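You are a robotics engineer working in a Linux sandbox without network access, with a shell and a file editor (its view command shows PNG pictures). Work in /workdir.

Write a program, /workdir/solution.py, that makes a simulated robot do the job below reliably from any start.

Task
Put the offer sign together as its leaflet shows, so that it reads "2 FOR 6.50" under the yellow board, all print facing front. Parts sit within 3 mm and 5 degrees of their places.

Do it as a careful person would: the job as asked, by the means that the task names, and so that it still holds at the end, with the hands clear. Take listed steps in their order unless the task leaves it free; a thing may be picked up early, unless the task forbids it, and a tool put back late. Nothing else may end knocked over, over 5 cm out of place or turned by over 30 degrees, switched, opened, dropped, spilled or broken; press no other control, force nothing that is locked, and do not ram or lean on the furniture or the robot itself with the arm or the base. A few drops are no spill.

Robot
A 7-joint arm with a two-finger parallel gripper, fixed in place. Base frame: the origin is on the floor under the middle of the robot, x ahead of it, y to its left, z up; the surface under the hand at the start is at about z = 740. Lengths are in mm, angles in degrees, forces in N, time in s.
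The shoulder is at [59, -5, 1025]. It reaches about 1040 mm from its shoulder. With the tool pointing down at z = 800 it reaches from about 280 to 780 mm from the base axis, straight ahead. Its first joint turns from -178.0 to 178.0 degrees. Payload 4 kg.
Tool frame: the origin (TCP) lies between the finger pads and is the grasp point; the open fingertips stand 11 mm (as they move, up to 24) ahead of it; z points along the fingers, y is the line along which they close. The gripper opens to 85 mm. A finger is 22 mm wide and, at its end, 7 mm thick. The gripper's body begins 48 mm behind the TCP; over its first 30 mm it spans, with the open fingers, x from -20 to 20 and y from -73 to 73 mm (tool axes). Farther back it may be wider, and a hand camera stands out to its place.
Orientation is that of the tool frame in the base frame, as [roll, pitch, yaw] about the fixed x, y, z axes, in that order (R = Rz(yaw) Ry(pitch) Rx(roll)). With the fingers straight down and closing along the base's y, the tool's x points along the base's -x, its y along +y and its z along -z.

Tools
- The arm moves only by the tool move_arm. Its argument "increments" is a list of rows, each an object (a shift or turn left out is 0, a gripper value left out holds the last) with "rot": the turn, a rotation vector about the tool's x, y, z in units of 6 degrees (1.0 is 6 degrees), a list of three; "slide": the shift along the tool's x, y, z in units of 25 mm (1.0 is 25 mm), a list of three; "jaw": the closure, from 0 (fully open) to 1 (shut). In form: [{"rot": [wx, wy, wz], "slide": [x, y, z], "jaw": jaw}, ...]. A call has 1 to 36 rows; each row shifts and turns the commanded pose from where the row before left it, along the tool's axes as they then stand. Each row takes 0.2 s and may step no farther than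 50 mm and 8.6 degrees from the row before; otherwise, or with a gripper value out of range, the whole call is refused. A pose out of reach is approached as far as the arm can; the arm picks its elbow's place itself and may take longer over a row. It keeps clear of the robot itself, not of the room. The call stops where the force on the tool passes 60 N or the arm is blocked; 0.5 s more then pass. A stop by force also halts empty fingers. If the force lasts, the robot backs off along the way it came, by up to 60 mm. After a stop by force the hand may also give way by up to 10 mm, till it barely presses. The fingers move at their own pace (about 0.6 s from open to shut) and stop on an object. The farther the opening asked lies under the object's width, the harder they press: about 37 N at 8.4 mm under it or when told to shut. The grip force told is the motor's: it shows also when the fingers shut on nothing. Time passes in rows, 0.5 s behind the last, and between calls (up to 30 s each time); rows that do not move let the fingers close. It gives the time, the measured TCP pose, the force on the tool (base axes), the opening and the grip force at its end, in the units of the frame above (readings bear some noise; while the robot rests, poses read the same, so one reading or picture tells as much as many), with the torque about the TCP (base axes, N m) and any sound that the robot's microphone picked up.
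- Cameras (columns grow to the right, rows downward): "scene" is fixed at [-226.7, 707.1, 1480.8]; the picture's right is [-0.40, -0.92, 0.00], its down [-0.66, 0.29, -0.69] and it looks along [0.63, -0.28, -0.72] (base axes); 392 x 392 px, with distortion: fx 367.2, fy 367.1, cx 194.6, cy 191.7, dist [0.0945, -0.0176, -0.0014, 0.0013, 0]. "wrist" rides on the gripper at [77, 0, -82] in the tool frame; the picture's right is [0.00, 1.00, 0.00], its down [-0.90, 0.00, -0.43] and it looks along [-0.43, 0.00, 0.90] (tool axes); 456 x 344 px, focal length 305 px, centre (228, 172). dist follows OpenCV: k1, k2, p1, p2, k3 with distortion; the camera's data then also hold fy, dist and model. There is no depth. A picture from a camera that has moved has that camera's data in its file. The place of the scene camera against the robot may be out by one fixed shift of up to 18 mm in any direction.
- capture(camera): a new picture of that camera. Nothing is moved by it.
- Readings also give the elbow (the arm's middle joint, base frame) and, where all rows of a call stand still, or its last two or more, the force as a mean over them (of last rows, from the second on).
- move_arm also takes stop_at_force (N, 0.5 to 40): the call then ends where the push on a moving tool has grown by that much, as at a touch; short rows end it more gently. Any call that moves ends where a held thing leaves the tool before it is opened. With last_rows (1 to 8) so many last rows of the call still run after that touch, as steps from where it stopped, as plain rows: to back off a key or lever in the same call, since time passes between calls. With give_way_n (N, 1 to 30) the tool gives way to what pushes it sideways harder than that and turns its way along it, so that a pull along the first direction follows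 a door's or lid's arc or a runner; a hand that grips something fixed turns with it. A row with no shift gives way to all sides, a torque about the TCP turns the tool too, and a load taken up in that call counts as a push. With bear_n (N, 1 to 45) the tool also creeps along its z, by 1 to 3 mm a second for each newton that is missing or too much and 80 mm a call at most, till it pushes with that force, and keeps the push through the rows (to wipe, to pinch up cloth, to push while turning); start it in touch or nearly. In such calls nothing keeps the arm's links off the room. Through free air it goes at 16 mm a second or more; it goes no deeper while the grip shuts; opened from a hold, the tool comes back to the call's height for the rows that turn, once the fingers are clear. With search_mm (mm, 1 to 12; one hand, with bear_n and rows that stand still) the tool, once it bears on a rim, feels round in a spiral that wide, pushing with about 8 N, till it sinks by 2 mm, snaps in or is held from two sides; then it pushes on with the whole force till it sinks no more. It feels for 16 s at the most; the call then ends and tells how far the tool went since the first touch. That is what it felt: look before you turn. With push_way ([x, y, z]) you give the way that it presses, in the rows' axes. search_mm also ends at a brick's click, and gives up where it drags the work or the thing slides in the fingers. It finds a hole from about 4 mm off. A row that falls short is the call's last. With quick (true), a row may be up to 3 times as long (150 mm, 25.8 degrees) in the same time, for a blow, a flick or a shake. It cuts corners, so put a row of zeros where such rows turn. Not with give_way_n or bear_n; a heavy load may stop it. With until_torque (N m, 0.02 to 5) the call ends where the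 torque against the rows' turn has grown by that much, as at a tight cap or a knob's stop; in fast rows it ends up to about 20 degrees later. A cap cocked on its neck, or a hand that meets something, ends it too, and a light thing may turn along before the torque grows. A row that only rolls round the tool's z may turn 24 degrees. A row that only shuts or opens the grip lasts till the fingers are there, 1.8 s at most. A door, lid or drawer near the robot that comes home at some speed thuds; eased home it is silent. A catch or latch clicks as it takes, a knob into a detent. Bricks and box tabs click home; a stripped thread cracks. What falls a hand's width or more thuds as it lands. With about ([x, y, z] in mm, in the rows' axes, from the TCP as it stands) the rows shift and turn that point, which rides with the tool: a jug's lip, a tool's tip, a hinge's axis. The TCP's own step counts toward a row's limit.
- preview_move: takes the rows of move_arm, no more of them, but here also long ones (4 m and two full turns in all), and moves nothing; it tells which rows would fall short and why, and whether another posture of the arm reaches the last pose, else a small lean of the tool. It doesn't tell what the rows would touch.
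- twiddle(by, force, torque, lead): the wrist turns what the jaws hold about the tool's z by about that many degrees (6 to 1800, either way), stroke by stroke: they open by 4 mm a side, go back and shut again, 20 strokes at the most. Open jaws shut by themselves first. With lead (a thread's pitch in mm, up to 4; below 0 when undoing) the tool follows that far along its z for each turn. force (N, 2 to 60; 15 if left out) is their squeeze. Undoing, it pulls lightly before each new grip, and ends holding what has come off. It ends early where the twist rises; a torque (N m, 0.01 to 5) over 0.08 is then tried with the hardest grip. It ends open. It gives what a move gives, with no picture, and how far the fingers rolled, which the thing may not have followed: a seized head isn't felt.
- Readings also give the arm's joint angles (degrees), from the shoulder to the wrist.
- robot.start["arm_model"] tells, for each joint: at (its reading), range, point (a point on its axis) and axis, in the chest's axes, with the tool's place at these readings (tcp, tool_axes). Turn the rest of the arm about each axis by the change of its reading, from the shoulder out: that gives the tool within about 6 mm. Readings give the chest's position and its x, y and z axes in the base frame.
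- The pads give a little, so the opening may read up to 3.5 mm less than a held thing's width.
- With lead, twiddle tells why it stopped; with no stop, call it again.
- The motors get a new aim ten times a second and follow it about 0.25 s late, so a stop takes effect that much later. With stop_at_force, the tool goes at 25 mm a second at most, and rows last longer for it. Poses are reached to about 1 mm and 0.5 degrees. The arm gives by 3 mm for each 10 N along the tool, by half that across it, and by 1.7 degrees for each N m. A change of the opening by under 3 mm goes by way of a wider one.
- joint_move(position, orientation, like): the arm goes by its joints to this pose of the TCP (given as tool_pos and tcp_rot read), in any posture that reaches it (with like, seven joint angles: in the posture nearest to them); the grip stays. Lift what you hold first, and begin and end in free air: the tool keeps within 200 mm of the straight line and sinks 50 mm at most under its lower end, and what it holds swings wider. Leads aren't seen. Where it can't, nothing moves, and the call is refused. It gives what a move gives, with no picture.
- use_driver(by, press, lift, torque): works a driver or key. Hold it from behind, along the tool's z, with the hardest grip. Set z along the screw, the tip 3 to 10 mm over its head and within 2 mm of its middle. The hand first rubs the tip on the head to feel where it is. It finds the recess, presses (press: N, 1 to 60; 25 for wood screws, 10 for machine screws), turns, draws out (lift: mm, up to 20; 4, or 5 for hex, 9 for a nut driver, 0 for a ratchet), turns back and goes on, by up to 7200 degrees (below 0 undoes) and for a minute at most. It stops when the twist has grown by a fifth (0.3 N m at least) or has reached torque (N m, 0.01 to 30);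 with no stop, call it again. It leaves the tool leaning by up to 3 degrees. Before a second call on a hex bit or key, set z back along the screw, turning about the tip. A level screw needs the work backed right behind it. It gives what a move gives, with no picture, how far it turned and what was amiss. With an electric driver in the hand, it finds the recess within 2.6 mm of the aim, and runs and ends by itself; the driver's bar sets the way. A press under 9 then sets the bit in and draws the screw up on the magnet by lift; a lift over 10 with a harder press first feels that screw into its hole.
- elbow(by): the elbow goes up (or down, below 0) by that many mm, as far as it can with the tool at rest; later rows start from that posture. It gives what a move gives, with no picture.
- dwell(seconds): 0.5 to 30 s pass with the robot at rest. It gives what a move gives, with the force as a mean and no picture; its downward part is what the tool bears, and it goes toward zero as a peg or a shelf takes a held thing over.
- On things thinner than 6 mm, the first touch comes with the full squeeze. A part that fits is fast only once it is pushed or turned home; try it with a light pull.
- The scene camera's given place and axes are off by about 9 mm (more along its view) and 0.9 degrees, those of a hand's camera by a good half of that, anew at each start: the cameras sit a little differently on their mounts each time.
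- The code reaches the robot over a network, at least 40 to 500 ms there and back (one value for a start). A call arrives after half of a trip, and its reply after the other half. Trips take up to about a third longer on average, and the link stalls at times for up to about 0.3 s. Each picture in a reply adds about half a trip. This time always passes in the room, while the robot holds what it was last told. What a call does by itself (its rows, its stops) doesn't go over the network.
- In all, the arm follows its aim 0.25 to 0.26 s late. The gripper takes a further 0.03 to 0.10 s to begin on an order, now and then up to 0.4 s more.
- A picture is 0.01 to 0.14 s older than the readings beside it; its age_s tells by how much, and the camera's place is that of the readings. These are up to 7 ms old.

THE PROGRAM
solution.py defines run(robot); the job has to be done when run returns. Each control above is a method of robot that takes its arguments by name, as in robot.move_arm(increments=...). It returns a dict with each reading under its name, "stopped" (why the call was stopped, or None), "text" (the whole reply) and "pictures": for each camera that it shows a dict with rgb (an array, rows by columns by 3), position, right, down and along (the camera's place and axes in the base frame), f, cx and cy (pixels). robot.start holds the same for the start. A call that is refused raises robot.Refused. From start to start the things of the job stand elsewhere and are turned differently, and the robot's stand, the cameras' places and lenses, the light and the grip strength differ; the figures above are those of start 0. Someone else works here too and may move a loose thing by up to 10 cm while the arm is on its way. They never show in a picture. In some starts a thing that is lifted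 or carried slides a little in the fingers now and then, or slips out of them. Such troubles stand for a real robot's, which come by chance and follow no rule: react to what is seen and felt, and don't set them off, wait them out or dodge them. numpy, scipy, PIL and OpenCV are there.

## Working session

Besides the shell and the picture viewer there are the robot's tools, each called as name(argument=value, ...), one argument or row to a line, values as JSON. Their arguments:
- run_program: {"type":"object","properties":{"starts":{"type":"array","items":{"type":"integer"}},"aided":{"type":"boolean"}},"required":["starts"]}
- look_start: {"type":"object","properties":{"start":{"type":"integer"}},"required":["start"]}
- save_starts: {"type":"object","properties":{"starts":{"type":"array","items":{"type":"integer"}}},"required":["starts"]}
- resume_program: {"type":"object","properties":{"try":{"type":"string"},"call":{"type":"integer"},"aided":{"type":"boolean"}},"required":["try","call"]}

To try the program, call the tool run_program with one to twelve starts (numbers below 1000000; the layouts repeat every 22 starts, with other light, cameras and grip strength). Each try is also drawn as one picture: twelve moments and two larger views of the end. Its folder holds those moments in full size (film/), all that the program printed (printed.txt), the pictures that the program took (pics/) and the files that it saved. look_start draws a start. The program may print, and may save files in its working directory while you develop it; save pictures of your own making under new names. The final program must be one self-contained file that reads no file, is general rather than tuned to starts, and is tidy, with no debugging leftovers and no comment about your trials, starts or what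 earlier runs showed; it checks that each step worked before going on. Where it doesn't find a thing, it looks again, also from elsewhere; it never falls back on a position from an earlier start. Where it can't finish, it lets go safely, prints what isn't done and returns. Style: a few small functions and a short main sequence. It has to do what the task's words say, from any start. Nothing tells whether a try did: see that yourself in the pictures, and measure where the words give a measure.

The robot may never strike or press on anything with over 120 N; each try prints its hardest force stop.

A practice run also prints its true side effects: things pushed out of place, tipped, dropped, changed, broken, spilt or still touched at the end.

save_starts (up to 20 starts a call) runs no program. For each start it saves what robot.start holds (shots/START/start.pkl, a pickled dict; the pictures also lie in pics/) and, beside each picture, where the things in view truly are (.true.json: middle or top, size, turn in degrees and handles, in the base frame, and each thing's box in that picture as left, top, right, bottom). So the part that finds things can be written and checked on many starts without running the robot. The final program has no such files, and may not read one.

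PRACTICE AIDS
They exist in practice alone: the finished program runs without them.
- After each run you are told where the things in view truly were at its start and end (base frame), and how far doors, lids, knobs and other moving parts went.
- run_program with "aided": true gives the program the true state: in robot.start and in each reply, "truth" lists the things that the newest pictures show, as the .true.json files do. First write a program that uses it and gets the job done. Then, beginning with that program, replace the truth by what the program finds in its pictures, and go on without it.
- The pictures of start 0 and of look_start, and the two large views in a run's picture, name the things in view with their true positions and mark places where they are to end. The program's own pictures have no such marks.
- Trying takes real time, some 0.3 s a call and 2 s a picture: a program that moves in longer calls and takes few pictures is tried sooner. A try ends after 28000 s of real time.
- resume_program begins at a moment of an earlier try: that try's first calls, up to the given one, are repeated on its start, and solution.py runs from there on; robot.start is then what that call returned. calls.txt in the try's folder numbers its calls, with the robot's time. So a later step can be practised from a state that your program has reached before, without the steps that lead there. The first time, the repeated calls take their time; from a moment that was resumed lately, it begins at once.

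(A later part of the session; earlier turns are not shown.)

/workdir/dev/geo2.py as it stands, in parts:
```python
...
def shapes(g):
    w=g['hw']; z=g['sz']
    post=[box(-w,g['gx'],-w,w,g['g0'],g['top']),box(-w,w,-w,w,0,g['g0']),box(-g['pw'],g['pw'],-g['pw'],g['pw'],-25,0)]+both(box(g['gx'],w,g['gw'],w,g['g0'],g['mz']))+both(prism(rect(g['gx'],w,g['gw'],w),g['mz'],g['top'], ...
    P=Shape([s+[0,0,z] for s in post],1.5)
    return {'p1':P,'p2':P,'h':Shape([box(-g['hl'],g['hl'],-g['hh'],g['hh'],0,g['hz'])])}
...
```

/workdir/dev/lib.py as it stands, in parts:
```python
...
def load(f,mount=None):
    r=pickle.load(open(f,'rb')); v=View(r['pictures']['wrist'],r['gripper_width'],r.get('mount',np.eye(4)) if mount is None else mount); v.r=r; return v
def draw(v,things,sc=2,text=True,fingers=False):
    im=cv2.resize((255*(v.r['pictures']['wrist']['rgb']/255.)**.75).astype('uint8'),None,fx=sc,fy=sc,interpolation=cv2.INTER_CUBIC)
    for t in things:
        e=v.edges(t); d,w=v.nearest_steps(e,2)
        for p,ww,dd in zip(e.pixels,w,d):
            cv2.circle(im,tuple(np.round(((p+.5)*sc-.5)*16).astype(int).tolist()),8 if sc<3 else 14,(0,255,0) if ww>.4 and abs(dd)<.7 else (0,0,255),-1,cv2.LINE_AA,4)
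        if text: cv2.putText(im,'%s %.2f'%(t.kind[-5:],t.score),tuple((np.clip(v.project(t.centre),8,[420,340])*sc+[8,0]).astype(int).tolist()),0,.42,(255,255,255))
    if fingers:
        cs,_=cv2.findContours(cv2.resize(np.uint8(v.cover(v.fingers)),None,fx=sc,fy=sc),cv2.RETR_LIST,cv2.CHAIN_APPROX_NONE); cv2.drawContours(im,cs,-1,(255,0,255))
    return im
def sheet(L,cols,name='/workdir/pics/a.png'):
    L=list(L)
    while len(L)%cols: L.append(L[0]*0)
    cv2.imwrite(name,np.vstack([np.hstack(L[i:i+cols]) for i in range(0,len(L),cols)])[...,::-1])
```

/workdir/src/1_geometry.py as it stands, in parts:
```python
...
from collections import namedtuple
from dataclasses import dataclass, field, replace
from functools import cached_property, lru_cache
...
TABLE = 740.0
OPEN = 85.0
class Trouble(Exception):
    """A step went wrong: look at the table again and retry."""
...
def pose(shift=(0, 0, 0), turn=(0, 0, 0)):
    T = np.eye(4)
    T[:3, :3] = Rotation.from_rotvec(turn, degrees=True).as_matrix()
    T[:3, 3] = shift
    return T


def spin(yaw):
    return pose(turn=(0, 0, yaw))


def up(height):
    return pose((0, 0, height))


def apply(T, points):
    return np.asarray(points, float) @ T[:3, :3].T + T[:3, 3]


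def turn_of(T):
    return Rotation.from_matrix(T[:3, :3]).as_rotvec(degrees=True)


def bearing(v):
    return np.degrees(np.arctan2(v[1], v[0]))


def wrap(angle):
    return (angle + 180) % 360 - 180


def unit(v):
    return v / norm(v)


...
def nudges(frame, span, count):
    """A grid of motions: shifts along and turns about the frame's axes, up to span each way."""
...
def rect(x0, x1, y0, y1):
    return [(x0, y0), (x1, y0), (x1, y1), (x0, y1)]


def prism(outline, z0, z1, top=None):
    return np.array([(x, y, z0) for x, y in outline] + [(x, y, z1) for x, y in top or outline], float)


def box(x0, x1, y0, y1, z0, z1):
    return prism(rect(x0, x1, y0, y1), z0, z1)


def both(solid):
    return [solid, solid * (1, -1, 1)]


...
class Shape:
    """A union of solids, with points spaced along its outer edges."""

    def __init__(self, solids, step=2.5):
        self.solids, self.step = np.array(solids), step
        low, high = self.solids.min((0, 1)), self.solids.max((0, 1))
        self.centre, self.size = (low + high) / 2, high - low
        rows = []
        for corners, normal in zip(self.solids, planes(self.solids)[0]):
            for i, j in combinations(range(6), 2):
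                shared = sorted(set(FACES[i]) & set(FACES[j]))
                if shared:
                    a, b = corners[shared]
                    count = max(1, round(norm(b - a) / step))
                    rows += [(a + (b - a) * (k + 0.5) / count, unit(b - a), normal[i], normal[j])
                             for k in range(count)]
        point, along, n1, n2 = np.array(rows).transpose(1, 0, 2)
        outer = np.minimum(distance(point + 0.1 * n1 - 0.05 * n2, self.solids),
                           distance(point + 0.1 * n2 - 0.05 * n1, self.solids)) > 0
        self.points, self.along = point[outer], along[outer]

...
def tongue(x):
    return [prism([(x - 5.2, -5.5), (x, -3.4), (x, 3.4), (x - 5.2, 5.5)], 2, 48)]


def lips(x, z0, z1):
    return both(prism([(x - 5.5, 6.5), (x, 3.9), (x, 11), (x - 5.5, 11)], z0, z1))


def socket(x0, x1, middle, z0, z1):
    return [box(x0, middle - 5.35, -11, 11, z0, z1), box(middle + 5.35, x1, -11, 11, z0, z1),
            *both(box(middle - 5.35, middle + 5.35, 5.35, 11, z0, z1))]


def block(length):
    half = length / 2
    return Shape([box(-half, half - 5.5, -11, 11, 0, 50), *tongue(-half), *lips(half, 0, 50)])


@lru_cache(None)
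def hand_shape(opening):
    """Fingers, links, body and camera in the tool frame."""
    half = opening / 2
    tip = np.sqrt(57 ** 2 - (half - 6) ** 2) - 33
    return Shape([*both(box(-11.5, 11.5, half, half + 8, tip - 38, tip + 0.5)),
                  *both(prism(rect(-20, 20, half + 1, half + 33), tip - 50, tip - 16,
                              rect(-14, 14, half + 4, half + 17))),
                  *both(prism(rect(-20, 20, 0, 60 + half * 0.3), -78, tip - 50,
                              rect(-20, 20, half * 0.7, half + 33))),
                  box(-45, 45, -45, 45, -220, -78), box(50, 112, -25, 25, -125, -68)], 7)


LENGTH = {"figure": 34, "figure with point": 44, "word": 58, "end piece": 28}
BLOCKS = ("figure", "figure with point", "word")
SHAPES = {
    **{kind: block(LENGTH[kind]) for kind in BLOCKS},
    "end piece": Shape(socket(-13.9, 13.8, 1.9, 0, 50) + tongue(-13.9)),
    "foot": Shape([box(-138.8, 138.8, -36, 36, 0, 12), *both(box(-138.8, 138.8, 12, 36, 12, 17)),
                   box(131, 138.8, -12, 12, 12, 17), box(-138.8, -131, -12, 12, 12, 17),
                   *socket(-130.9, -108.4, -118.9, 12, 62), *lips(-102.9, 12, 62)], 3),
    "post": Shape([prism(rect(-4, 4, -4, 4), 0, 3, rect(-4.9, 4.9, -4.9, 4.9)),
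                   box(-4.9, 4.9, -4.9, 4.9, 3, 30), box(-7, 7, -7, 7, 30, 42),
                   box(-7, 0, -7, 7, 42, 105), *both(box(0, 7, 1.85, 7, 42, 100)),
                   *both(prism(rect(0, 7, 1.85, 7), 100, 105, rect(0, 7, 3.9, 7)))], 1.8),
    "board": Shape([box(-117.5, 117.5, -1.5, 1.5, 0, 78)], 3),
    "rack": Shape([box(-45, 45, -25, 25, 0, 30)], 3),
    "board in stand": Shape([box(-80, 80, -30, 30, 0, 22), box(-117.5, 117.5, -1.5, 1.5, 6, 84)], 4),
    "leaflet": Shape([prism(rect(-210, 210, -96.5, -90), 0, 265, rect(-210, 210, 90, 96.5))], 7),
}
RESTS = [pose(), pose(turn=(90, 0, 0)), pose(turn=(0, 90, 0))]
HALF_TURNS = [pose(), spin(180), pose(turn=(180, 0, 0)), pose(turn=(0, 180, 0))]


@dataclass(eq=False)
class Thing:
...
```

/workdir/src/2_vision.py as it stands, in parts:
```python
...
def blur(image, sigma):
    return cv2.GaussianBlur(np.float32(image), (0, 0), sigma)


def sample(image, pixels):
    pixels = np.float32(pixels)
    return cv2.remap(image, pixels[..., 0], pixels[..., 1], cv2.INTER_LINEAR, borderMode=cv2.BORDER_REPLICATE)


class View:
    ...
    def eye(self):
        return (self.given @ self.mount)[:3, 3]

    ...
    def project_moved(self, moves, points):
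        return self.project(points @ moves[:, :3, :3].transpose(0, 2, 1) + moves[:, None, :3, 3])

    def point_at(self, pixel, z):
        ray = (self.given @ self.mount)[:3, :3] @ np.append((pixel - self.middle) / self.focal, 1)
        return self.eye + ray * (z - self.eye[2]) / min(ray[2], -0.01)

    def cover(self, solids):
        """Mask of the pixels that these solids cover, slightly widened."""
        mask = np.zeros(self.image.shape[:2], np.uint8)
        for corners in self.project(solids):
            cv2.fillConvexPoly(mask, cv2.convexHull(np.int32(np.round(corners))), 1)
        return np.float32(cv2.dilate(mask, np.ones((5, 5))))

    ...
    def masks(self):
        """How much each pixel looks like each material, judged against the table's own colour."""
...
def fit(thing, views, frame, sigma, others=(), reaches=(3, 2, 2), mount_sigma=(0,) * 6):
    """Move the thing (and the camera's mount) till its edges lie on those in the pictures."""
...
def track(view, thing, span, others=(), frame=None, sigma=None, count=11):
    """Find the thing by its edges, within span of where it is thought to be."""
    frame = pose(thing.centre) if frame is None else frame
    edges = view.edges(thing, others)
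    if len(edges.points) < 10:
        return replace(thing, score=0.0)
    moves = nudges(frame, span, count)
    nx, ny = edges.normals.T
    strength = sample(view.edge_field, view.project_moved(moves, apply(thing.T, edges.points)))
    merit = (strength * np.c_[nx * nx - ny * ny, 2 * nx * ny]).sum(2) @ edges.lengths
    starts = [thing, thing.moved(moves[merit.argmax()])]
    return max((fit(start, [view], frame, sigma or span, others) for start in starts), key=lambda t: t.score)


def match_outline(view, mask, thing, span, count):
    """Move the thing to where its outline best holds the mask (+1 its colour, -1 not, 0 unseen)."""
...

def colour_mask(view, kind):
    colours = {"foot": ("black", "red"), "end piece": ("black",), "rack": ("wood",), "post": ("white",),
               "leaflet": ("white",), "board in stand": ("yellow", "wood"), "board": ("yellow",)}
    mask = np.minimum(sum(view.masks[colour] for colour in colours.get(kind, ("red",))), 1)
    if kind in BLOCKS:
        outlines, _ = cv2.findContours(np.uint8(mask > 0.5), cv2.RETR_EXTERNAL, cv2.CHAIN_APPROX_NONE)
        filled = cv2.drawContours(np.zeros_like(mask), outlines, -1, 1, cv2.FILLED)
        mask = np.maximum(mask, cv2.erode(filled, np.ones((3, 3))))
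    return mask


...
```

View /workdir/start0/pics/000_scene.png

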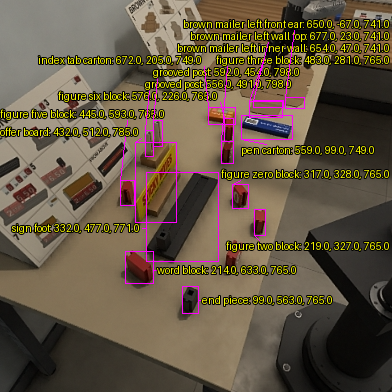

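View /workdir/pics/a.png

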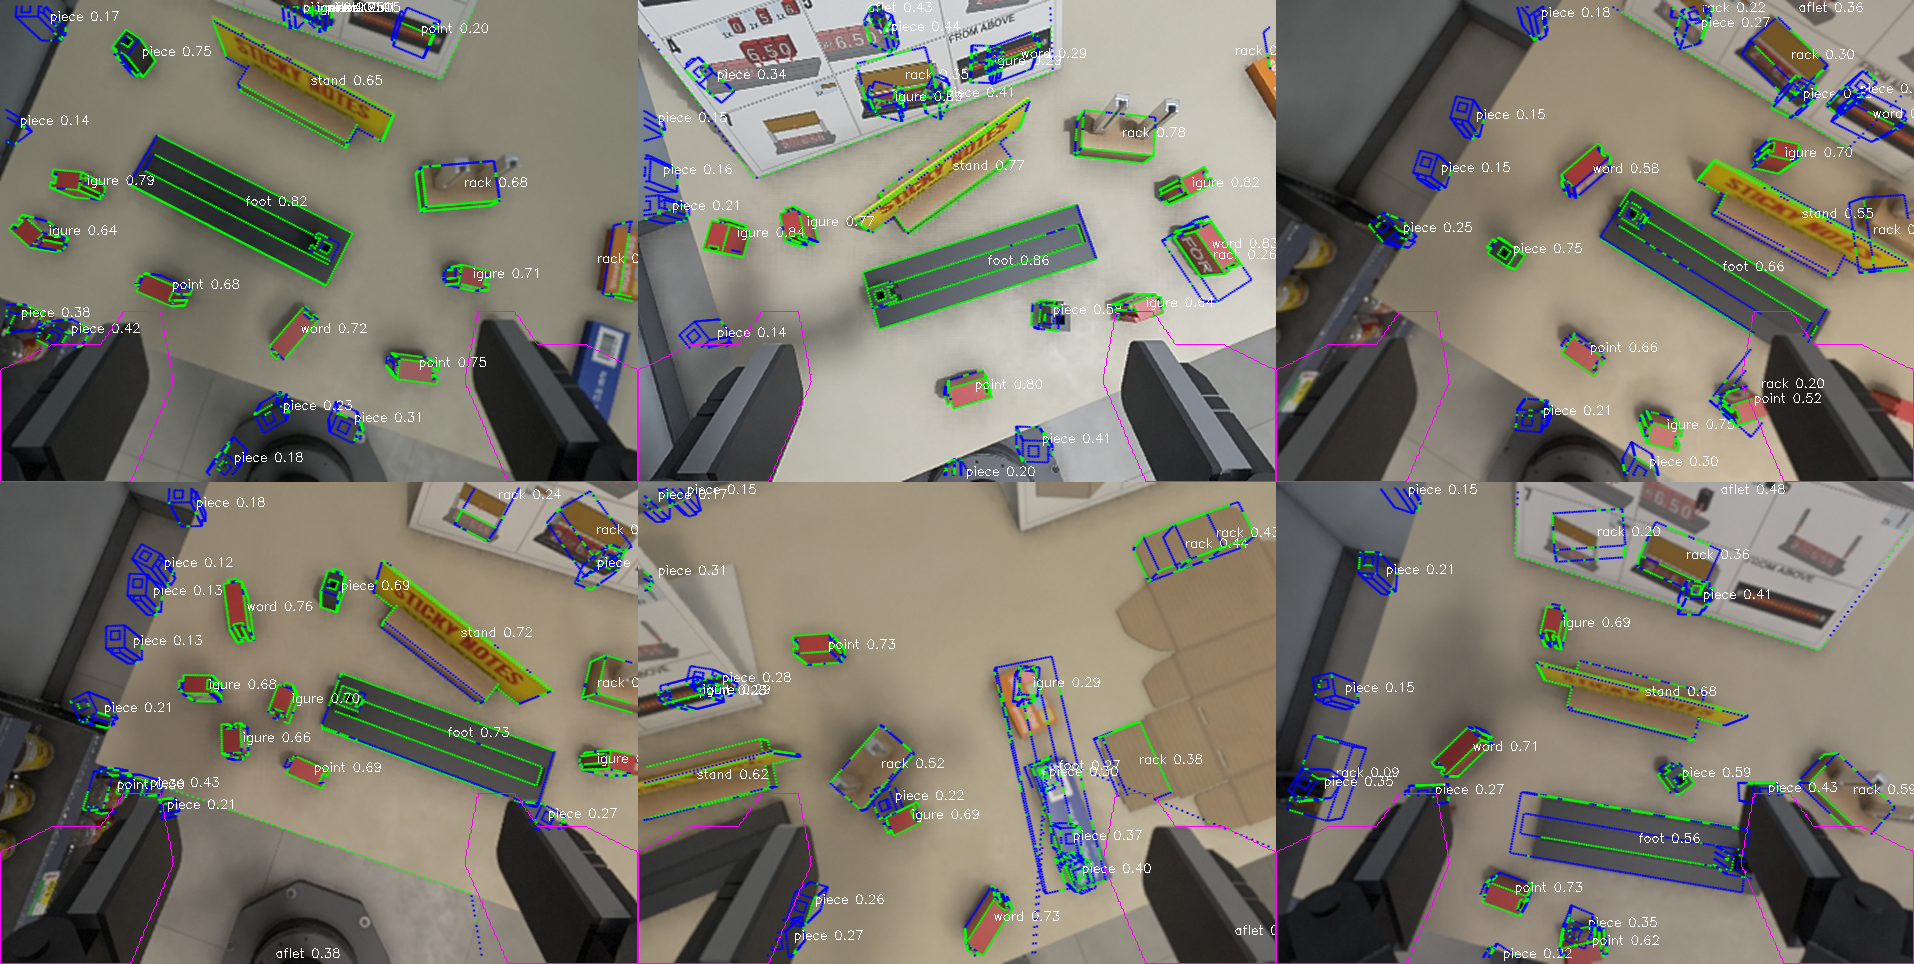

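```bash
cd /workdir; ls shots/0 shots/0/pics; python3 -c "
import json
for f in ['shots/0/pics/000_scene.true.json']:
    d=json.load(open(f))
    for t in (d if isinstance(d,list) else d.get('things',d)): print(t)
" | cut -c1-260; ls runs/010_start8 runs/006_start9
```

```text
shots/0:
pics
start.pkl

shots/0/pics:
000_scene.json
000_scene.png
000_scene.true.json
000_wrist.json
000_wrist.png
000_wrist.true.json
{'name': 'sign foot', 'centre': [332.0, 477.0, 771.0], 'size': [278.0, 72.0, 62.0], 'yaw': -47.0, 'tilt': 0, 'foot_top_z': [740.0, 802.0], 'box': [146, 172, 218, 261]}
{'name': 'figure two block', 'centre': [219.0, 327.0, 765.0], 'size': [39.0, 22.0, 50.0], 'yaw': -30.0, 'tilt': 0, 'foot_top_z': [740.0, 790.0], 'box': [254, 209, 265, 235]}
{'name': 'word block', 'centre': [214.0, 633.0, 765.0], 'size': [63.0, 22.0, 50.0], 'yaw': 27.0, 'tilt': 0, 'foot_top_z': [740.0, 790.0], 'box': [125, 251, 153, 283]}
{'name': 'figure six block', 'centre': [576.0, 226.0, 765.0], 'size': [49.0, 22.0, 50.0], 'yaw': -29.0, 'tilt': 0, 'foot_top_z': [740.0, 790.0], 'box': [224, 118, 233, 141]}
{'name': 'figure five block', 'centre': [445.0, 593.0, 765.0], 'size': [39.0, 22.0, 50.0], 'yaw': 152.0, 'tilt': 0, 'foot_top_z': [740.0, 790.0], 'box': [120, 180, 134, 205]}
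{'name': 'figure zero block', 'centre': [317.0, 328.0, 765.0], 'size': [39.0, 22.0, 50.0], 'yaw': -178.0, 'tilt': 0, 'foot_top_z': [740.0, 790.0], 'box': [232, 184, 248, 208]}
{'name': 'end piece', 'centre': [99.0, 563.0, 765.0], 'size': [33.0, 22.0, 50.0], 'yaw': -49.0, 'tilt': 0, 'foot_top_z': [740.0, 790.0], 'box': [182, 286, 198, 313]}
{'name': 'grooved post', 'centre': [556.0, 491.0, 798.0], 'size': [14.0, 14.0, 105.0], 'yaw': -136.0, 'tilt': 0, 'foot_top_z': [746.0, 851.0], 'box': [145, 130, 153, 156]}
{'name': 'grooved post', 'centre': [592.0, 454.0, 798.0], 'size': [14.0, 14.0, 105.0], 'yaw': -136.0, 'tilt': 0, 'foot_top_z': [746.0, 851.0], 'box': [153, 120, 162, 146]}
{'name': 'offer board', 'centre': [432.0, 512.0, 785.0], 'size': [235.0, 3.0, 78.0], 'yaw': -44.0, 'tilt': 1, 'foot_top_z': [746.0, 824.0], 'box': [135, 142, 176, 222]}
{'name': 'figure three block', 'centre': [483.0, 281.0, 765.0], 'size': [39.0, 22.0, 50.0], 'yaw': -40.0, 'tilt': 0, 'foot_top_z': [740.0, 790.0], 'box': [221, 141, 233, 163]}
{'name': 'pen carton', 'centre': [559.0, 99.0, 749.0], 'size': [150.0, 45.0, 18.0], 'yaw': 44.0, 'tilt': 0, 'foot_top_z': [740.0, 758.0], 'box': [241, 115, 292, 139]}
{'name': 'index tab carton', 'centre': [672.0, 205.0, 749.0], 'size': [80.0, 50.0, 18.0], 'yaw': 49.0, 'tilt': 0, 'foot_top_z': [740.0, 758.0], 'box': [208, 107, 235, 124]}
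{'name': 'brown mailer left inner wall', 'centre': [654.0, 47.0, 741.0], 'handles': [[638.0, 63.0, 741.0]], 'moves': 'turns', 'axis': [0.71, 0.71, 0.0], 'pivot': [675.0, 26.0, 741.0], 'now': 0.0, 'shut_open': [90.0, 0.0], 'box': [249, 101, 282, 117]}
{'name': 'brown mailer left wall top', 'centre': [677.0, 23.0, 741.0], 'moves': 'turns', 'axis': [0.71, 0.71, 0.0], 'pivot': [680.0, 21.0, 741.0], 'now': 0.0, 'shut_open': [90.0, 0.0], 'box': [253, 100, 283, 107]}
{'name': 'brown mailer left front ear', 'centre': [650.0, -67.0, 741.0], 'handles': [[639.0, -51.0, 741.0]], 'moves': 'turns', 'axis': [0.71, 0.71, 0.0], 'pivot': [665.0, -85.0, 741.0], 'now': -0.0, 'shut_open': [90.0, 0.0], 'box': [285, 97, 304, 108]}
runs/006_start9:
calls.txt
film
film.png
pics
printed.txt
solution.py
v01.pkl
v02.pkl
v03.pkl
v04.pkl
v05.pkl
v06.pkl
v07.pkl
v08.pkl
v09.pkl
v10.pkl
v11.pkl
v12.pkl
v13.pkl
v14.pkl
v15.pkl
v16.pkl
v17.pkl
v18.pkl

runs/010_start8:
calls.txt
film
film.png
pics
printed.txt
solution.py
v01.pkl
v02.pkl
v03.pkl
```

```bash
cd /workdir; python3 -c "
import pickle,numpy as np,json,glob
np.set_printoptions(precision=1,suppress=True,linewidth=200)
s=pickle.load(open('shots/0/start.pkl','rb')); m=s['arm_model']
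for k in m: print(k,np.array(m[k]).round(2).tolist() if not isinstance(m[k],str) else m[k])
for i in range(22):
    s=pickle.load(open(f'shots/{i}/start.pkl','rb'))
    T={}
    for f in glob.glob(f'shots/{i}/pics/*.true.json'):
        d=json.load(open(f))
        for t in (d if isinstance(d,list) else d['things']): T[t['name']]=t
    f=T['sign foot']; a=np.radians(f['yaw']); c=np.array(f['centre'][:2])-[60,0]; u=np.array([np.cos(a),np.sin(a)])
    cam=s['pictures']['scene']; p=cam['position']+cam['along']*(740-cam['position'][2])/cam['along'][2]
    print(i,'b0 %.0f'%np.degrees(np.arctan2(p[1],p[0]-60)),'r ends',np.array([np.linalg.norm(c-119*u),np.linalg.norm(c+119*u)]),'rel yaw %.0f'%((f['yaw']-np.degrees(np.arctan2(c[1],c[0]))+180)%360-180),s['tool_pos'],s['tcp_rot'],s['chest position'],len([n for n in T if 'block' in n]))
"; cat runs/009_start15/calls.txt | head -20
```

```text
at [-14.19, 22.02, -49.91, 92.36, 17.4, 73.77, 141.42]
range [[-175.0, 175.0], [-126.0, 126.0], [-175.0, 175.0], [2.0, 145.0], [-175.0, 175.0], [-117.0, 117.0], [-175.0, 175.0]]
point [[60.0, 0.0, -128.4], [58.7, -5.2, 0.0], [133.6, -30.7, 195.0], [206.6, -45.0, 391.9], [359.8, 84.8, 335.5], [439.2, 148.4, 305.9], [439.1, 148.5, 138.5]]
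axis [[0.0, 0.0, 1.0], [0.25, 0.97, 0.0], [-0.36, 0.09, -0.93], [-0.53, 0.8, 0.29], [-0.75, -0.6, 0.28], [-0.62, 0.78, -0.0], [-0.0, 0.0, 1.0]]
1 3.5 s move_arm
2 4.0 s capture
3 8.6 s move_arm
4 9.2 s capture
5 13.2 s move_arm
6 13.8 s capture
7 17.0 s move_arm
8 17.5 s capture
9 18.2 s capture
10 19.9 s move_arm
11 20.4 s capture
12 21.1 s capture
13 23.9 s move_arm
14 24.4 s capture
15 27.2 s move_arm
16 27.7 s capture
17 30.9 s move_arm
18 31.4 s capture
19 33.6 s move_arm
20 34.2 s captureTraceback (most recent call last):
  File "<string>", line 5, in <module>
    for k in m: print(k,np.array(m[k]).round(2).tolist() if not isinstance(m[k],str) else m[k])
                        ~~~~~~~~~~~~~~~~~~~~^^^
numpy._core._exceptions._UFuncOutputCastingError: Cannot cast ufunc 'multiply' output from dtype('float64') to dtype('bool') with casting rule 'same_kind'
```

```bash
cd /workdir; python3 -c "
import pickle,numpy as np,json,glob
np.set_printoptions(precision=0,suppress=True,linewidth=200)
for i in range(22):
    s=pickle.load(open(f'shots/{i}/start.pkl','rb'))
    T={}
    for f in glob.glob(f'shots/{i}/pics/*.true.json'):
        d=json.load(open(f))
        for t in (d if isinstance(d,list) else d['things']): T[t['name']]=t
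    f=T['sign foot']; a=np.radians(f['yaw']); c=np.array(f['centre'][:2])-[60,0]; u=np.array([np.cos(a),np.sin(a)])
    cam=s['pictures']['scene']; p=cam['position']+cam['along']*(740-cam['position'][2])/cam['along'][2]
    print(i,'b0 %.0f'%np.degrees(np.arctan2(p[1],p[0]-60)),'r ends',np.array([np.linalg.norm(c-119*u),np.linalg.norm(c+119*u)]),'rel yaw %.0f'%((f['yaw']-np.degrees(np.arctan2(c[1],c[0]))+180)%360-180),np.array(s['tool_pos']),np.array(s['chest position']),len([n for n in T if 'block' in n]))
"
```

```text
0 b0 50 r ends [595. 526.] rel yaw -107 [ 439.  148. 1021.] [  -0.    0. 1025.] 6
1 b0 81 r ends [568. 543.] rel yaw -96 [  59.  456. 1058.] [  -0.    0. 1025.] 6
2 b0 62 r ends [456. 605.] rel yaw 50 [ 421.  184. 1058.] [   0.   -0. 1025.] 6
3 b0 59 r ends [590. 563.] rel yaw -97 [ 138.  439. 1065.] [  -0.   -0. 1025.] 6
4 b0 78 r ends [622. 498.] rel yaw -122 [-102.  448. 1016.] [   0.    0. 1025.] 6
5 b0 74 r ends [594. 550.] rel yaw -101 [   9.  376. 1066.] [   0.   -0. 1025.] 6
6 b0 74 r ends [499. 546.] rel yaw 78 [ 205.  414. 1086.] [  -0.   -0. 1025.] 7
7 b0 51 r ends [587. 528.] rel yaw -104 [ 423.  181. 1024.] [   0.    0. 1025.] 6
8 b0 59 r ends [432. 430.] rel yaw 90 [ 342.  366. 1036.] [   0.    0. 1025.] 7
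9 b0 38 r ends [544. 527.] rel yaw -94 [ 502.   15. 1049.] [   0.    0. 1025.] 6
10 b0 47 r ends [579. 508.] rel yaw -108 [ 459.  292. 1022.] [  -0.    0. 1025.] 6
11 b0 84 r ends [587. 521.] rel yaw -106 [-59. 456. 992.] [   0.   -0. 1025.] 6
12 b0 66 r ends [642. 561.] rel yaw -110 [ -57.  460. 1010.] [   0.   -0. 1025.] 6
13 b0 61 r ends [642. 472.] rel yaw -136 [-106.  444. 1041.] [   0.   -0. 1025.] 6
14 b0 64 r ends [551. 692.] rel yaw 53 [ 349.  300. 1025.] [  -0.    0. 1025.] 7
15 b0 63 r ends [528. 630.] rel yaw 64 [ 129.  408. 1024.] [  -0.   -0. 1025.] 7
16 b0 -66 r ends [518. 595.] rel yaw -71 [ 500. -213. 1031.] [  -0.    0. 1025.] 6
17 b0 55 r ends [571. 528.] rel yaw -101 [ 419.  268. 1085.] [   0.    0. 1025.] 6
18 b0 81 r ends [631. 545.] rel yaw -112 [ 172.  466. 1008.] [  -0.   -0. 1025.] 7
19 b0 70 r ends [580. 527.] rel yaw -103 [ 198.  415. 1054.] [  -0.    0. 1025.] 7
20 b0 51 r ends [562. 488.] rel yaw -109 [ 236.  395. 1066.] [  -0.   -0. 1025.] 7
21 b0 83 r ends [668. 604.] rel yaw -106 [ -44.  374. 1083.] [  -0.   -0. 1025.] 6
```

```bash
cd /workdir; cp -r src /tmp/src_old; python3 - <<'EOF'
import re
s=open('src/1_geometry.py').read()
s=s.replace('''    def __init__(self, solids, step=2.5):
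        self.solids, self.step = np.array(solids), step
''','''    def __init__(self, name, colours, solids, step=2.5):
        self.name, self.colours, self.solids, self.step = name, colours.split(), np.array(solids), step
''')
i=s.index('def block(length)')
s=s[:i]+'''def block(length):
    half = length / 2
    return Shape("block", "red", [box(-half, half - 5.5, -11, 11, 0, 50), *tongue(-half), *lips(half, 0, 50)])


def fingertip(opening):
    return np.sqrt(57 ** 2 - (opening / 2 - 6) ** 2) - 33


@lru_cache(None)
def hand_shape(opening):
    """Fingers, links, wrist and camera in the tool frame."""
    half, tip = opening / 2, fingertip(opening)
    return Shape("hand", "black", [
        *both(box(-11.5, 11.5, half, half + 8, tip - 38, tip)),
        *both(prism(rect(-20, 20, half + 1, half + 33), tip - 50, tip - 16, rect(-14, 14, half + 4, half + 17))),
        *both(prism(rect(-20, 20, 0, 60 + half * 0.3), -78, tip - 50, rect(-20, 20, half * 0.7, half + 33))),
        box(-45, 45, -45, 45, -340, -78), box(50, 112, -25, 25, -125, -68)], 8)


FIGURE, POINTED, WORD = block(34), block(44), block(58)
BLOCKS = (FIGURE, POINTED, WORD)
END = Shape("end piece", "black", socket(-13.9, 13.8, 1.9, 0, 50) + tongue(-13.9))
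TOWER = Shape("tower", "black", socket(-14, 8.5, -2, 0, 50) + lips(14, 0, 50))
PLATE = Shape("foot", "black red", [box(-138.8, 138.8, -36, 36, 0, 12), *both(box(-138.8, 138.8, 12, 36, 12, 17)),
                                    box(131, 138.8, -12, 12, 12, 17), box(-138.8, -131, -12, 12, 12, 17)], 3)
POST = Shape("post", "white", [prism(rect(-4, 4, -4, 4), 0, 3, rect(-4.9, 4.9, -4.9, 4.9)),
                               box(-4.9, 4.9, -4.9, 4.9, 3, 30), box(-7, 7, -7, 7, 30, 42),
                               box(-7, 0, -7, 7, 42, 105), *both(box(0, 7, 1.85, 7, 42, 100)),
                               *both(prism(rect(0, 7, 1.85, 7), 100, 105, rect(0, 7, 3.9, 7)))], 1.8)
BOARD = Shape("board", "yellow", [box(-117.5, 117.5, -1.5, 1.5, 0, 78)], 3)
RACK = Shape("rack", "wood", [box(-45, 45, -25, 25, 0, 30)], 3)
STAND = Shape("stand", "yellow wood", [box(-80, 80, -30, 30, 0, 22)], 4)
LEAFLET = Shape("leaflet", "white", [prism(rect(-210, 210, -96.5, -90), 0, 265, rect(-210, 210, 90, 96.5))], 7)
RESTS = [pose(), pose(turn=(90, 0, 0)), pose(turn=(0, 90, 0))]
HALF_TURNS = [pose(), spin(180), pose(turn=(180, 0, 0)), pose(turn=(0, 180, 0))]


@dataclass(eq=False)
class Thing:
    shape: Shape
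    T: np.ndarray
    score: float = 0.0
    text: str = None

    @property
    def solids(self):
        return apply(self.T, self.shape.solids)

    @property
    def points(self):
        return apply(self.T, self.shape.points)

    @property
    def centre(self):
        return apply(self.T, self.shape.centre)

    @property
    def upright(self):
        return self.T[2, 2] > 0.9

    def moved(self, motion):
        return replace(self, T=motion @ self.T)

    def turned(self, turn):
        """The thing turned about its own centre, in its own axes."""
        return replace(self, T=self.T @ pose(self.shape.centre) @ turn @ pose(-self.shape.centre))


def joined(shape, *parts):
    return Shape(shape.name, " ".join(shape.colours), np.vstack([shape.solids] + [p.solids for p in parts]),
                 shape.step)


def on_table(shape, spot, turn):
    thing = Thing(shape, turn)
    return thing.moved(pose((*(spot[:2] - thing.centre[:2]), TABLE - thing.solids[..., 2].min())))


TOWER_ON_FOOT = Thing(TOWER, pose((-116.9, 0, 12)))
BOARD_IN_STAND = Thing(BOARD, up(6))
POSTS_IN_RACK = [Thing(POST, pose((x, 0, 6), (0, 0, -90))) for x in (-26, 26)]
FOOT, FULL_STAND = joined(PLATE, TOWER_ON_FOOT), joined(STAND, BOARD_IN_STAND)

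'''
s=s.replace("dataclass, field, replace","dataclass, replace")
open('src/1_geometry.py','w').write(s)

s=open('src/2_vision.py').read()
i=s.index('def colour_mask')
s=s[:i]+'''def colour_mask(view, shape, others):
    """+1 where the picture has the shape's colours, -1 where it has not, 0 where something hides it."""
    mask = np.minimum(sum(view.masks[colour] for colour in shape.colours), 1)
    if shape in BLOCKS:
        outlines, _ = cv2.findContours(np.uint8(mask > 0.5), cv2.RETR_EXTERNAL, cv2.CHAIN_APPROX_NONE)
        filled = cv2.drawContours(np.zeros_like(mask), outlines, -1, 1, cv2.FILLED)
        mask = np.maximum(mask, cv2.erode(filled, np.ones((3, 3))))
    return np.float32((2 * mask - 1) * view.free * np.prod([1 - view.cover(t.solids) for t in others], axis=0))


def explain(view, shapes, pixel, others=(), fallen=False):
    """The shape and pose of a thing on the table that best explain the picture around this pixel."""
    mask, guesses, results = colour_mask(view, shapes[0], others), [], []
    for shape, rest in product(shapes, RESTS if fallen else RESTS[:1]):
        spot = view.point_at(pixel, on_table(shape, np.zeros(2), rest).centre[2])
        reach = shape.size.max() * 0.45 - 10
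        guess = best(match_outline(view, mask, on_table(shape, spot, spin(yaw) @ rest), (reach, reach, 0, 0, 0, 0),
                                   7 if reach < 30 else 15) for yaw in range(0, 180, 15))
        for share in (1, 0.35):
            guess = match_outline(view, mask, guess, np.array([reach / 4, reach / 4, 0, 0, 0, 10]) * share, 5)
        guesses.append(guess)
    guesses.sort(key=lambda t: -t.score)
    for guess, turn in product(guesses[:3 if fallen else 2], HALF_TURNS if fallen else HALF_TURNS[:2]):
        size = guess.shape.size.max()
        thing = track(view, guess.turned(turn), (3 + size / 60, 3 + size / 60, 0, 0, 0, 500 / size), others, count=7)
        thing.score = (thing.score + match_outline(view, mask, thing, (0,) * 6, 1).score) / 2
        results.append(thing)
    return best(results)


def detect(view, shapes, others=(), fallen=False):
    """Everything in the picture that might have one of these shapes, apart from the other things."""
    mask = np.maximum(colour_mask(view, shapes[0], others), 0)
    size = np.sqrt(np.prod(np.sort(shapes[0].size)[1:]))
    sigma = size / 3.5 * view.focal / (view.eye[2] - TABLE)
    blobs = blur(mask, sigma) - 0.8 * blur(mask, 2 * sigma)
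    peaks = (blobs == maximum_filter(blobs, int(2 * sigma) + 1)) & (blobs > 0.08)
    peaks &= blur(view.masks["table"], 2.5 * sigma) > 0.25
    pixels = sorted(np.argwhere(peaks), key=lambda p: -blobs[tuple(p)])[:10 if size < 60 else 4]
    return [explain(view, shapes, pixel[::-1], others, fallen) for pixel in pixels]

'''
s=s.replace("return max((fit(start, [view], frame, sigma or span, others) for start in starts), key=lambda t: t.score)","return best(fit(start, [view], frame, sigma or span, others) for start in starts)")
s=s.replace('''def sample(image''','''def best(things):
    return max(things, key=lambda thing: thing.score)


def sample(image''')
open('src/2_vision.py','w').write(s)
EOF
cat > src/4_arm.py <<'EOF'

# ---------------------------------------------------------------- the arm

UPPER_ARM, FOREARM, HAND, REACH = 421.0, 314.0, 310.0, 724.0
DOWN = pose(turn=(180, 0, 0))


class Arm:
    """Moves the tool to poses. aim is the pose last commanded."""

    def __init__(self, robot):
        start = robot.start
        self.robot, self.reply = robot, start
        self.shoulder = np.array(start["arm_model"]["point"][1]) @ start["chest axes"] + start["chest position"]
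        self.aim = self.tool

    @property
    def tool(self):
        turn = Rotation.from_euler("xyz", self.reply["tcp_rot"], degrees=True)
        return pose(self.reply["tool_pos"], turn.as_rotvec(degrees=True))

    @property
    def opening(self):
        return float(np.clip(self.reply["gripper_width"], 0, OPEN))

    def wrist(self, T):
        return apply(T, (0, 0, -HAND)) - self.shoulder

    def reaches(self, T):
        wrist = self.wrist(T)
        span = norm(wrist)
        if span > REACH or norm(wrist[:2]) < 240:
            return False
        to_elbow = (UPPER_ARM ** 2 - FOREARM ** 2 + span ** 2) / (2 * span)
        elbow = unit(wrist) * to_elbow + unit((0, 0, span ** 2) - wrist * wrist[2]) * np.sqrt(
            UPPER_ARM ** 2 - to_elbow ** 2)
        forearm = unit(wrist - elbow) @ T[:3, :3]
        return -0.35 < forearm[2] < 0.93 and abs(bearing(forearm)) < 163

    def raised(self, T, z):
        """The pose lifted to that height, and drawn in as far as the arm's reach demands."""
        T = up(max(z - T[2, 3], 0)) @ T
        wrist = self.wrist(T)
        excess = norm(wrist[:2]) - np.sqrt(max(REACH ** 2 - wrist[2] ** 2, 0))
        return pose(-max(excess, 0) * unit(wrist * (1, 1, 0))) @ T

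    def between(self, start, goal, step):
        """Poses from start to goal, rolling the way that the last joint allows."""
        def numbers(T):
            roll, around = bearing((T[0, 0] - T[1, 1], T[1, 0] + T[0, 1])), bearing(self.wrist(T))
            return np.r_[T[:3, 3], turn_of(T @ DOWN @ spin(-roll)), around + wrap(roll - around)]

        a, b = numbers(start), numbers(goal)
        count = int(max(norm((b - a)[:3]) / step, norm((b - a)[3:]) / 7)) + 2
        return [pose(n[:3], n[3:6]) @ spin(n[6]) @ DOWN for n in np.linspace(a, b, count)]

    def move(self, *goals, step=25, **options):
        """Go through the goals. Returns whether the arm got there without a stop."""
        poses = [self.aim]
        for goal in goals:
            poses += self.between(poses[-1], goal, step)[1:]
        poses += poses[-1:] * 3
        rows = [{"slide": list(D[:3, 3] / 25), "rot": list(turn_of(D) / 6)}
                for D in inv(poses[:-1]) @ poses[1:]]
        for first in range(0, len(rows), 36):
            self.reply = self.robot.move_arm(increments=rows[first:first + 36], **options)
            if self.reply["stopped"] or "out of reach" in self.reply["text"]:
                self.aim = self.tool
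                return False
        error = inv(poses[-1]) @ self.tool
        trust = 0 if norm(self.reply["ft_force"]) > 3 else 0.4 if norm(error[:3, 3]) < 1.2 else 0.9
        self.aim = poses[-1] @ pose(trust * error[:3, 3], trust * turn_of(error))
        return True

    def go(self, *goals, **options):
        if not self.move(*goals, **options):
            raise Trouble(f"the arm stopped on its way ({self.reply['stopped'] or 'out of reach'})")

    def grip(self, opening):
        self.reply = self.robot.move_arm(increments=[{"jaw": 1 - min(opening, OPEN) / OPEN}, {}, {}])

EOF
sed -i 's/t.kind\[-5:\]/(t.text or t.shape.name[-5:])/' dev/lib.py
cat > dev/t2.py <<'EOF'
exec(open('/workdir/dev/lib.py').read())
L=[]
for R in sorted(glob.glob('runs/010_*'))[:6]:
    V=[load(R+'/v%02d.pkl'%k) for k in (3,1,2)]
    for v in V:
        im=v.r['pictures']['wrist']['rgb'].copy(); m=v.masks['white']; im[...,2]=np.maximum(im[...,2],255*m); im[...,1]=np.maximum(im[...,1],200*v.masks['table'])
        L.append(cv2.resize(im,None,fx=.7,fy=.7))
sheet(L,6)
EOF
python3 dev/t2.py
```

```text
Traceback (most recent call last):
  File "/workdir/dev/t2.py", line 4, in <module>
    V=[load(R+'/v%02d.pkl'%k) for k in (3,1,2)]
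       ~~~~^^^^^^^^^^^^^^^^^^
  File "<string>", line 6, in load
FileNotFoundError: [Errno 2] No such file or directory: 'runs/010_start14/v03.pkl'
```

View /workdir/pics/a.png

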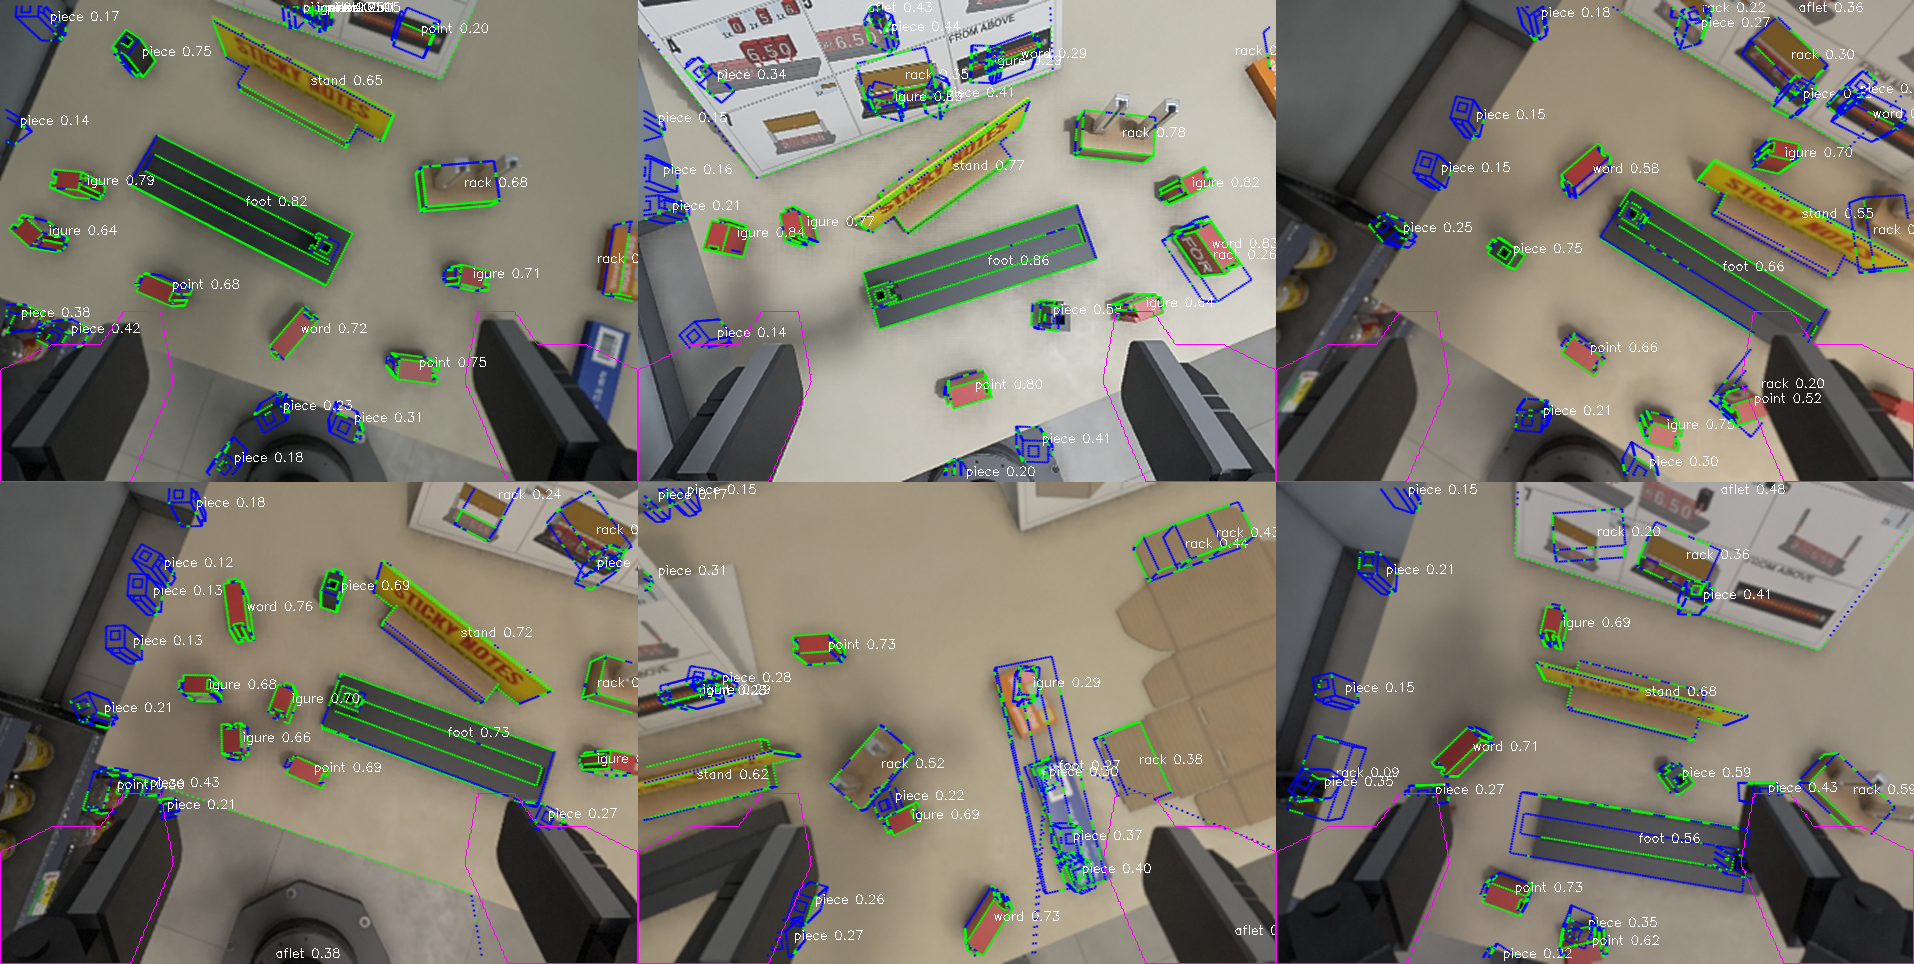

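```bash
cd /workdir; cat >> src/2_vision.py <<'EOF'

def find_leaflet(views, guess):
    """The leaflet is white paper with bare table in front of it and at both sides."""
    x, y = np.mgrid[-260:261:20, -138:0:12].reshape(2, -1)
    paper = (abs(x) < 210) & (y > -96.5)
    points = np.c_[x, y, paper * (y + 96.5) * 1.42]
    for share in (1, 0.2, 0.05):
        moves = nudges(guess, np.array([260, 170, 0, 0, 0, 35]) * share, 15)
        merit = sum(sample(view.masks["white"] - view.masks["table"],
                           view.project_moved(moves, apply(guess, points))) for view in views)
        guess = moves[(np.clip(merit, -1, 1) @ (paper - paper.mean())).argmax()] @ guess
    return Thing(LEAFLET, guess)

EOF
cat > dev/t2.py <<'EOF'
exec(open('/workdir/dev/lib.py').read())
L=[]
for R in sorted(glob.glob('runs/010_*')):
    V=[load(f) for f in sorted(glob.glob(R+'/v*.pkl'))]
    b0=bearing(V[0].eye-[60,0,0]); t0=time.time()
    t=find_leaflet(V,pose((60,0,740),(0,0,b0))@pose((870,0,0),(0,0,-90)))
    print(R,len(V),t.centre,bearing(t.T[:,0]),'rel',apply(inv(pose((60,0,740),(0,0,b0))),t.centre),wrap(bearing(t.T[:,0])-b0),time.time()-t0)
    L.append(draw(V[0],[t],.9))
sheet(L,4)
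EOF
python3 dev/t2.py
```

```text
runs/010_start14 2 [497.7  838.42 872.5 ] -41.956476996991555 rel [945.54 -22.46 132.5 ] -105.75 0.45938920974731445
runs/010_start16 3 [ 494.64 -713.13  872.5 ] -132.91884883542977 rel [828.87 102.22 132.5 ] -67.25 0.49028682708740234
runs/010_start22 3 [524.24 753.14 872.5 ] -40.95009593651602 rel [851.3 240.9 132.5] -83.5 0.49810147285461426
runs/010_start25 2 [732.34 637.99 872.5 ] -45.78801428756135 rel [ 869.77 -320.25  132.5 ] -109.5 0.3660886287689209
runs/010_start42 2 [443.87 698.86 872.5 ] -48.6241515356473 rel [795.31  56.94 132.5 ] -105.75 0.41184282302856445
runs/010_start57 2 [504.8  722.07 872.5 ] -46.60322896017127 rel [848.03  -7.84 132.5 ] -105.5 0.3464481830596924
runs/010_start59 2 [501.02 817.21 872.5 ] -44.30795589273693 rel [925.49  76.15 132.5 ] -101.24999999999997 0.31716299057006836
runs/010_start8 3 [586.07 643.75 872.5 ] -47.23840748906567 rel [ 822.2  -123.13  132.5 ] -106.49999999999999 0.4896585941314697
```

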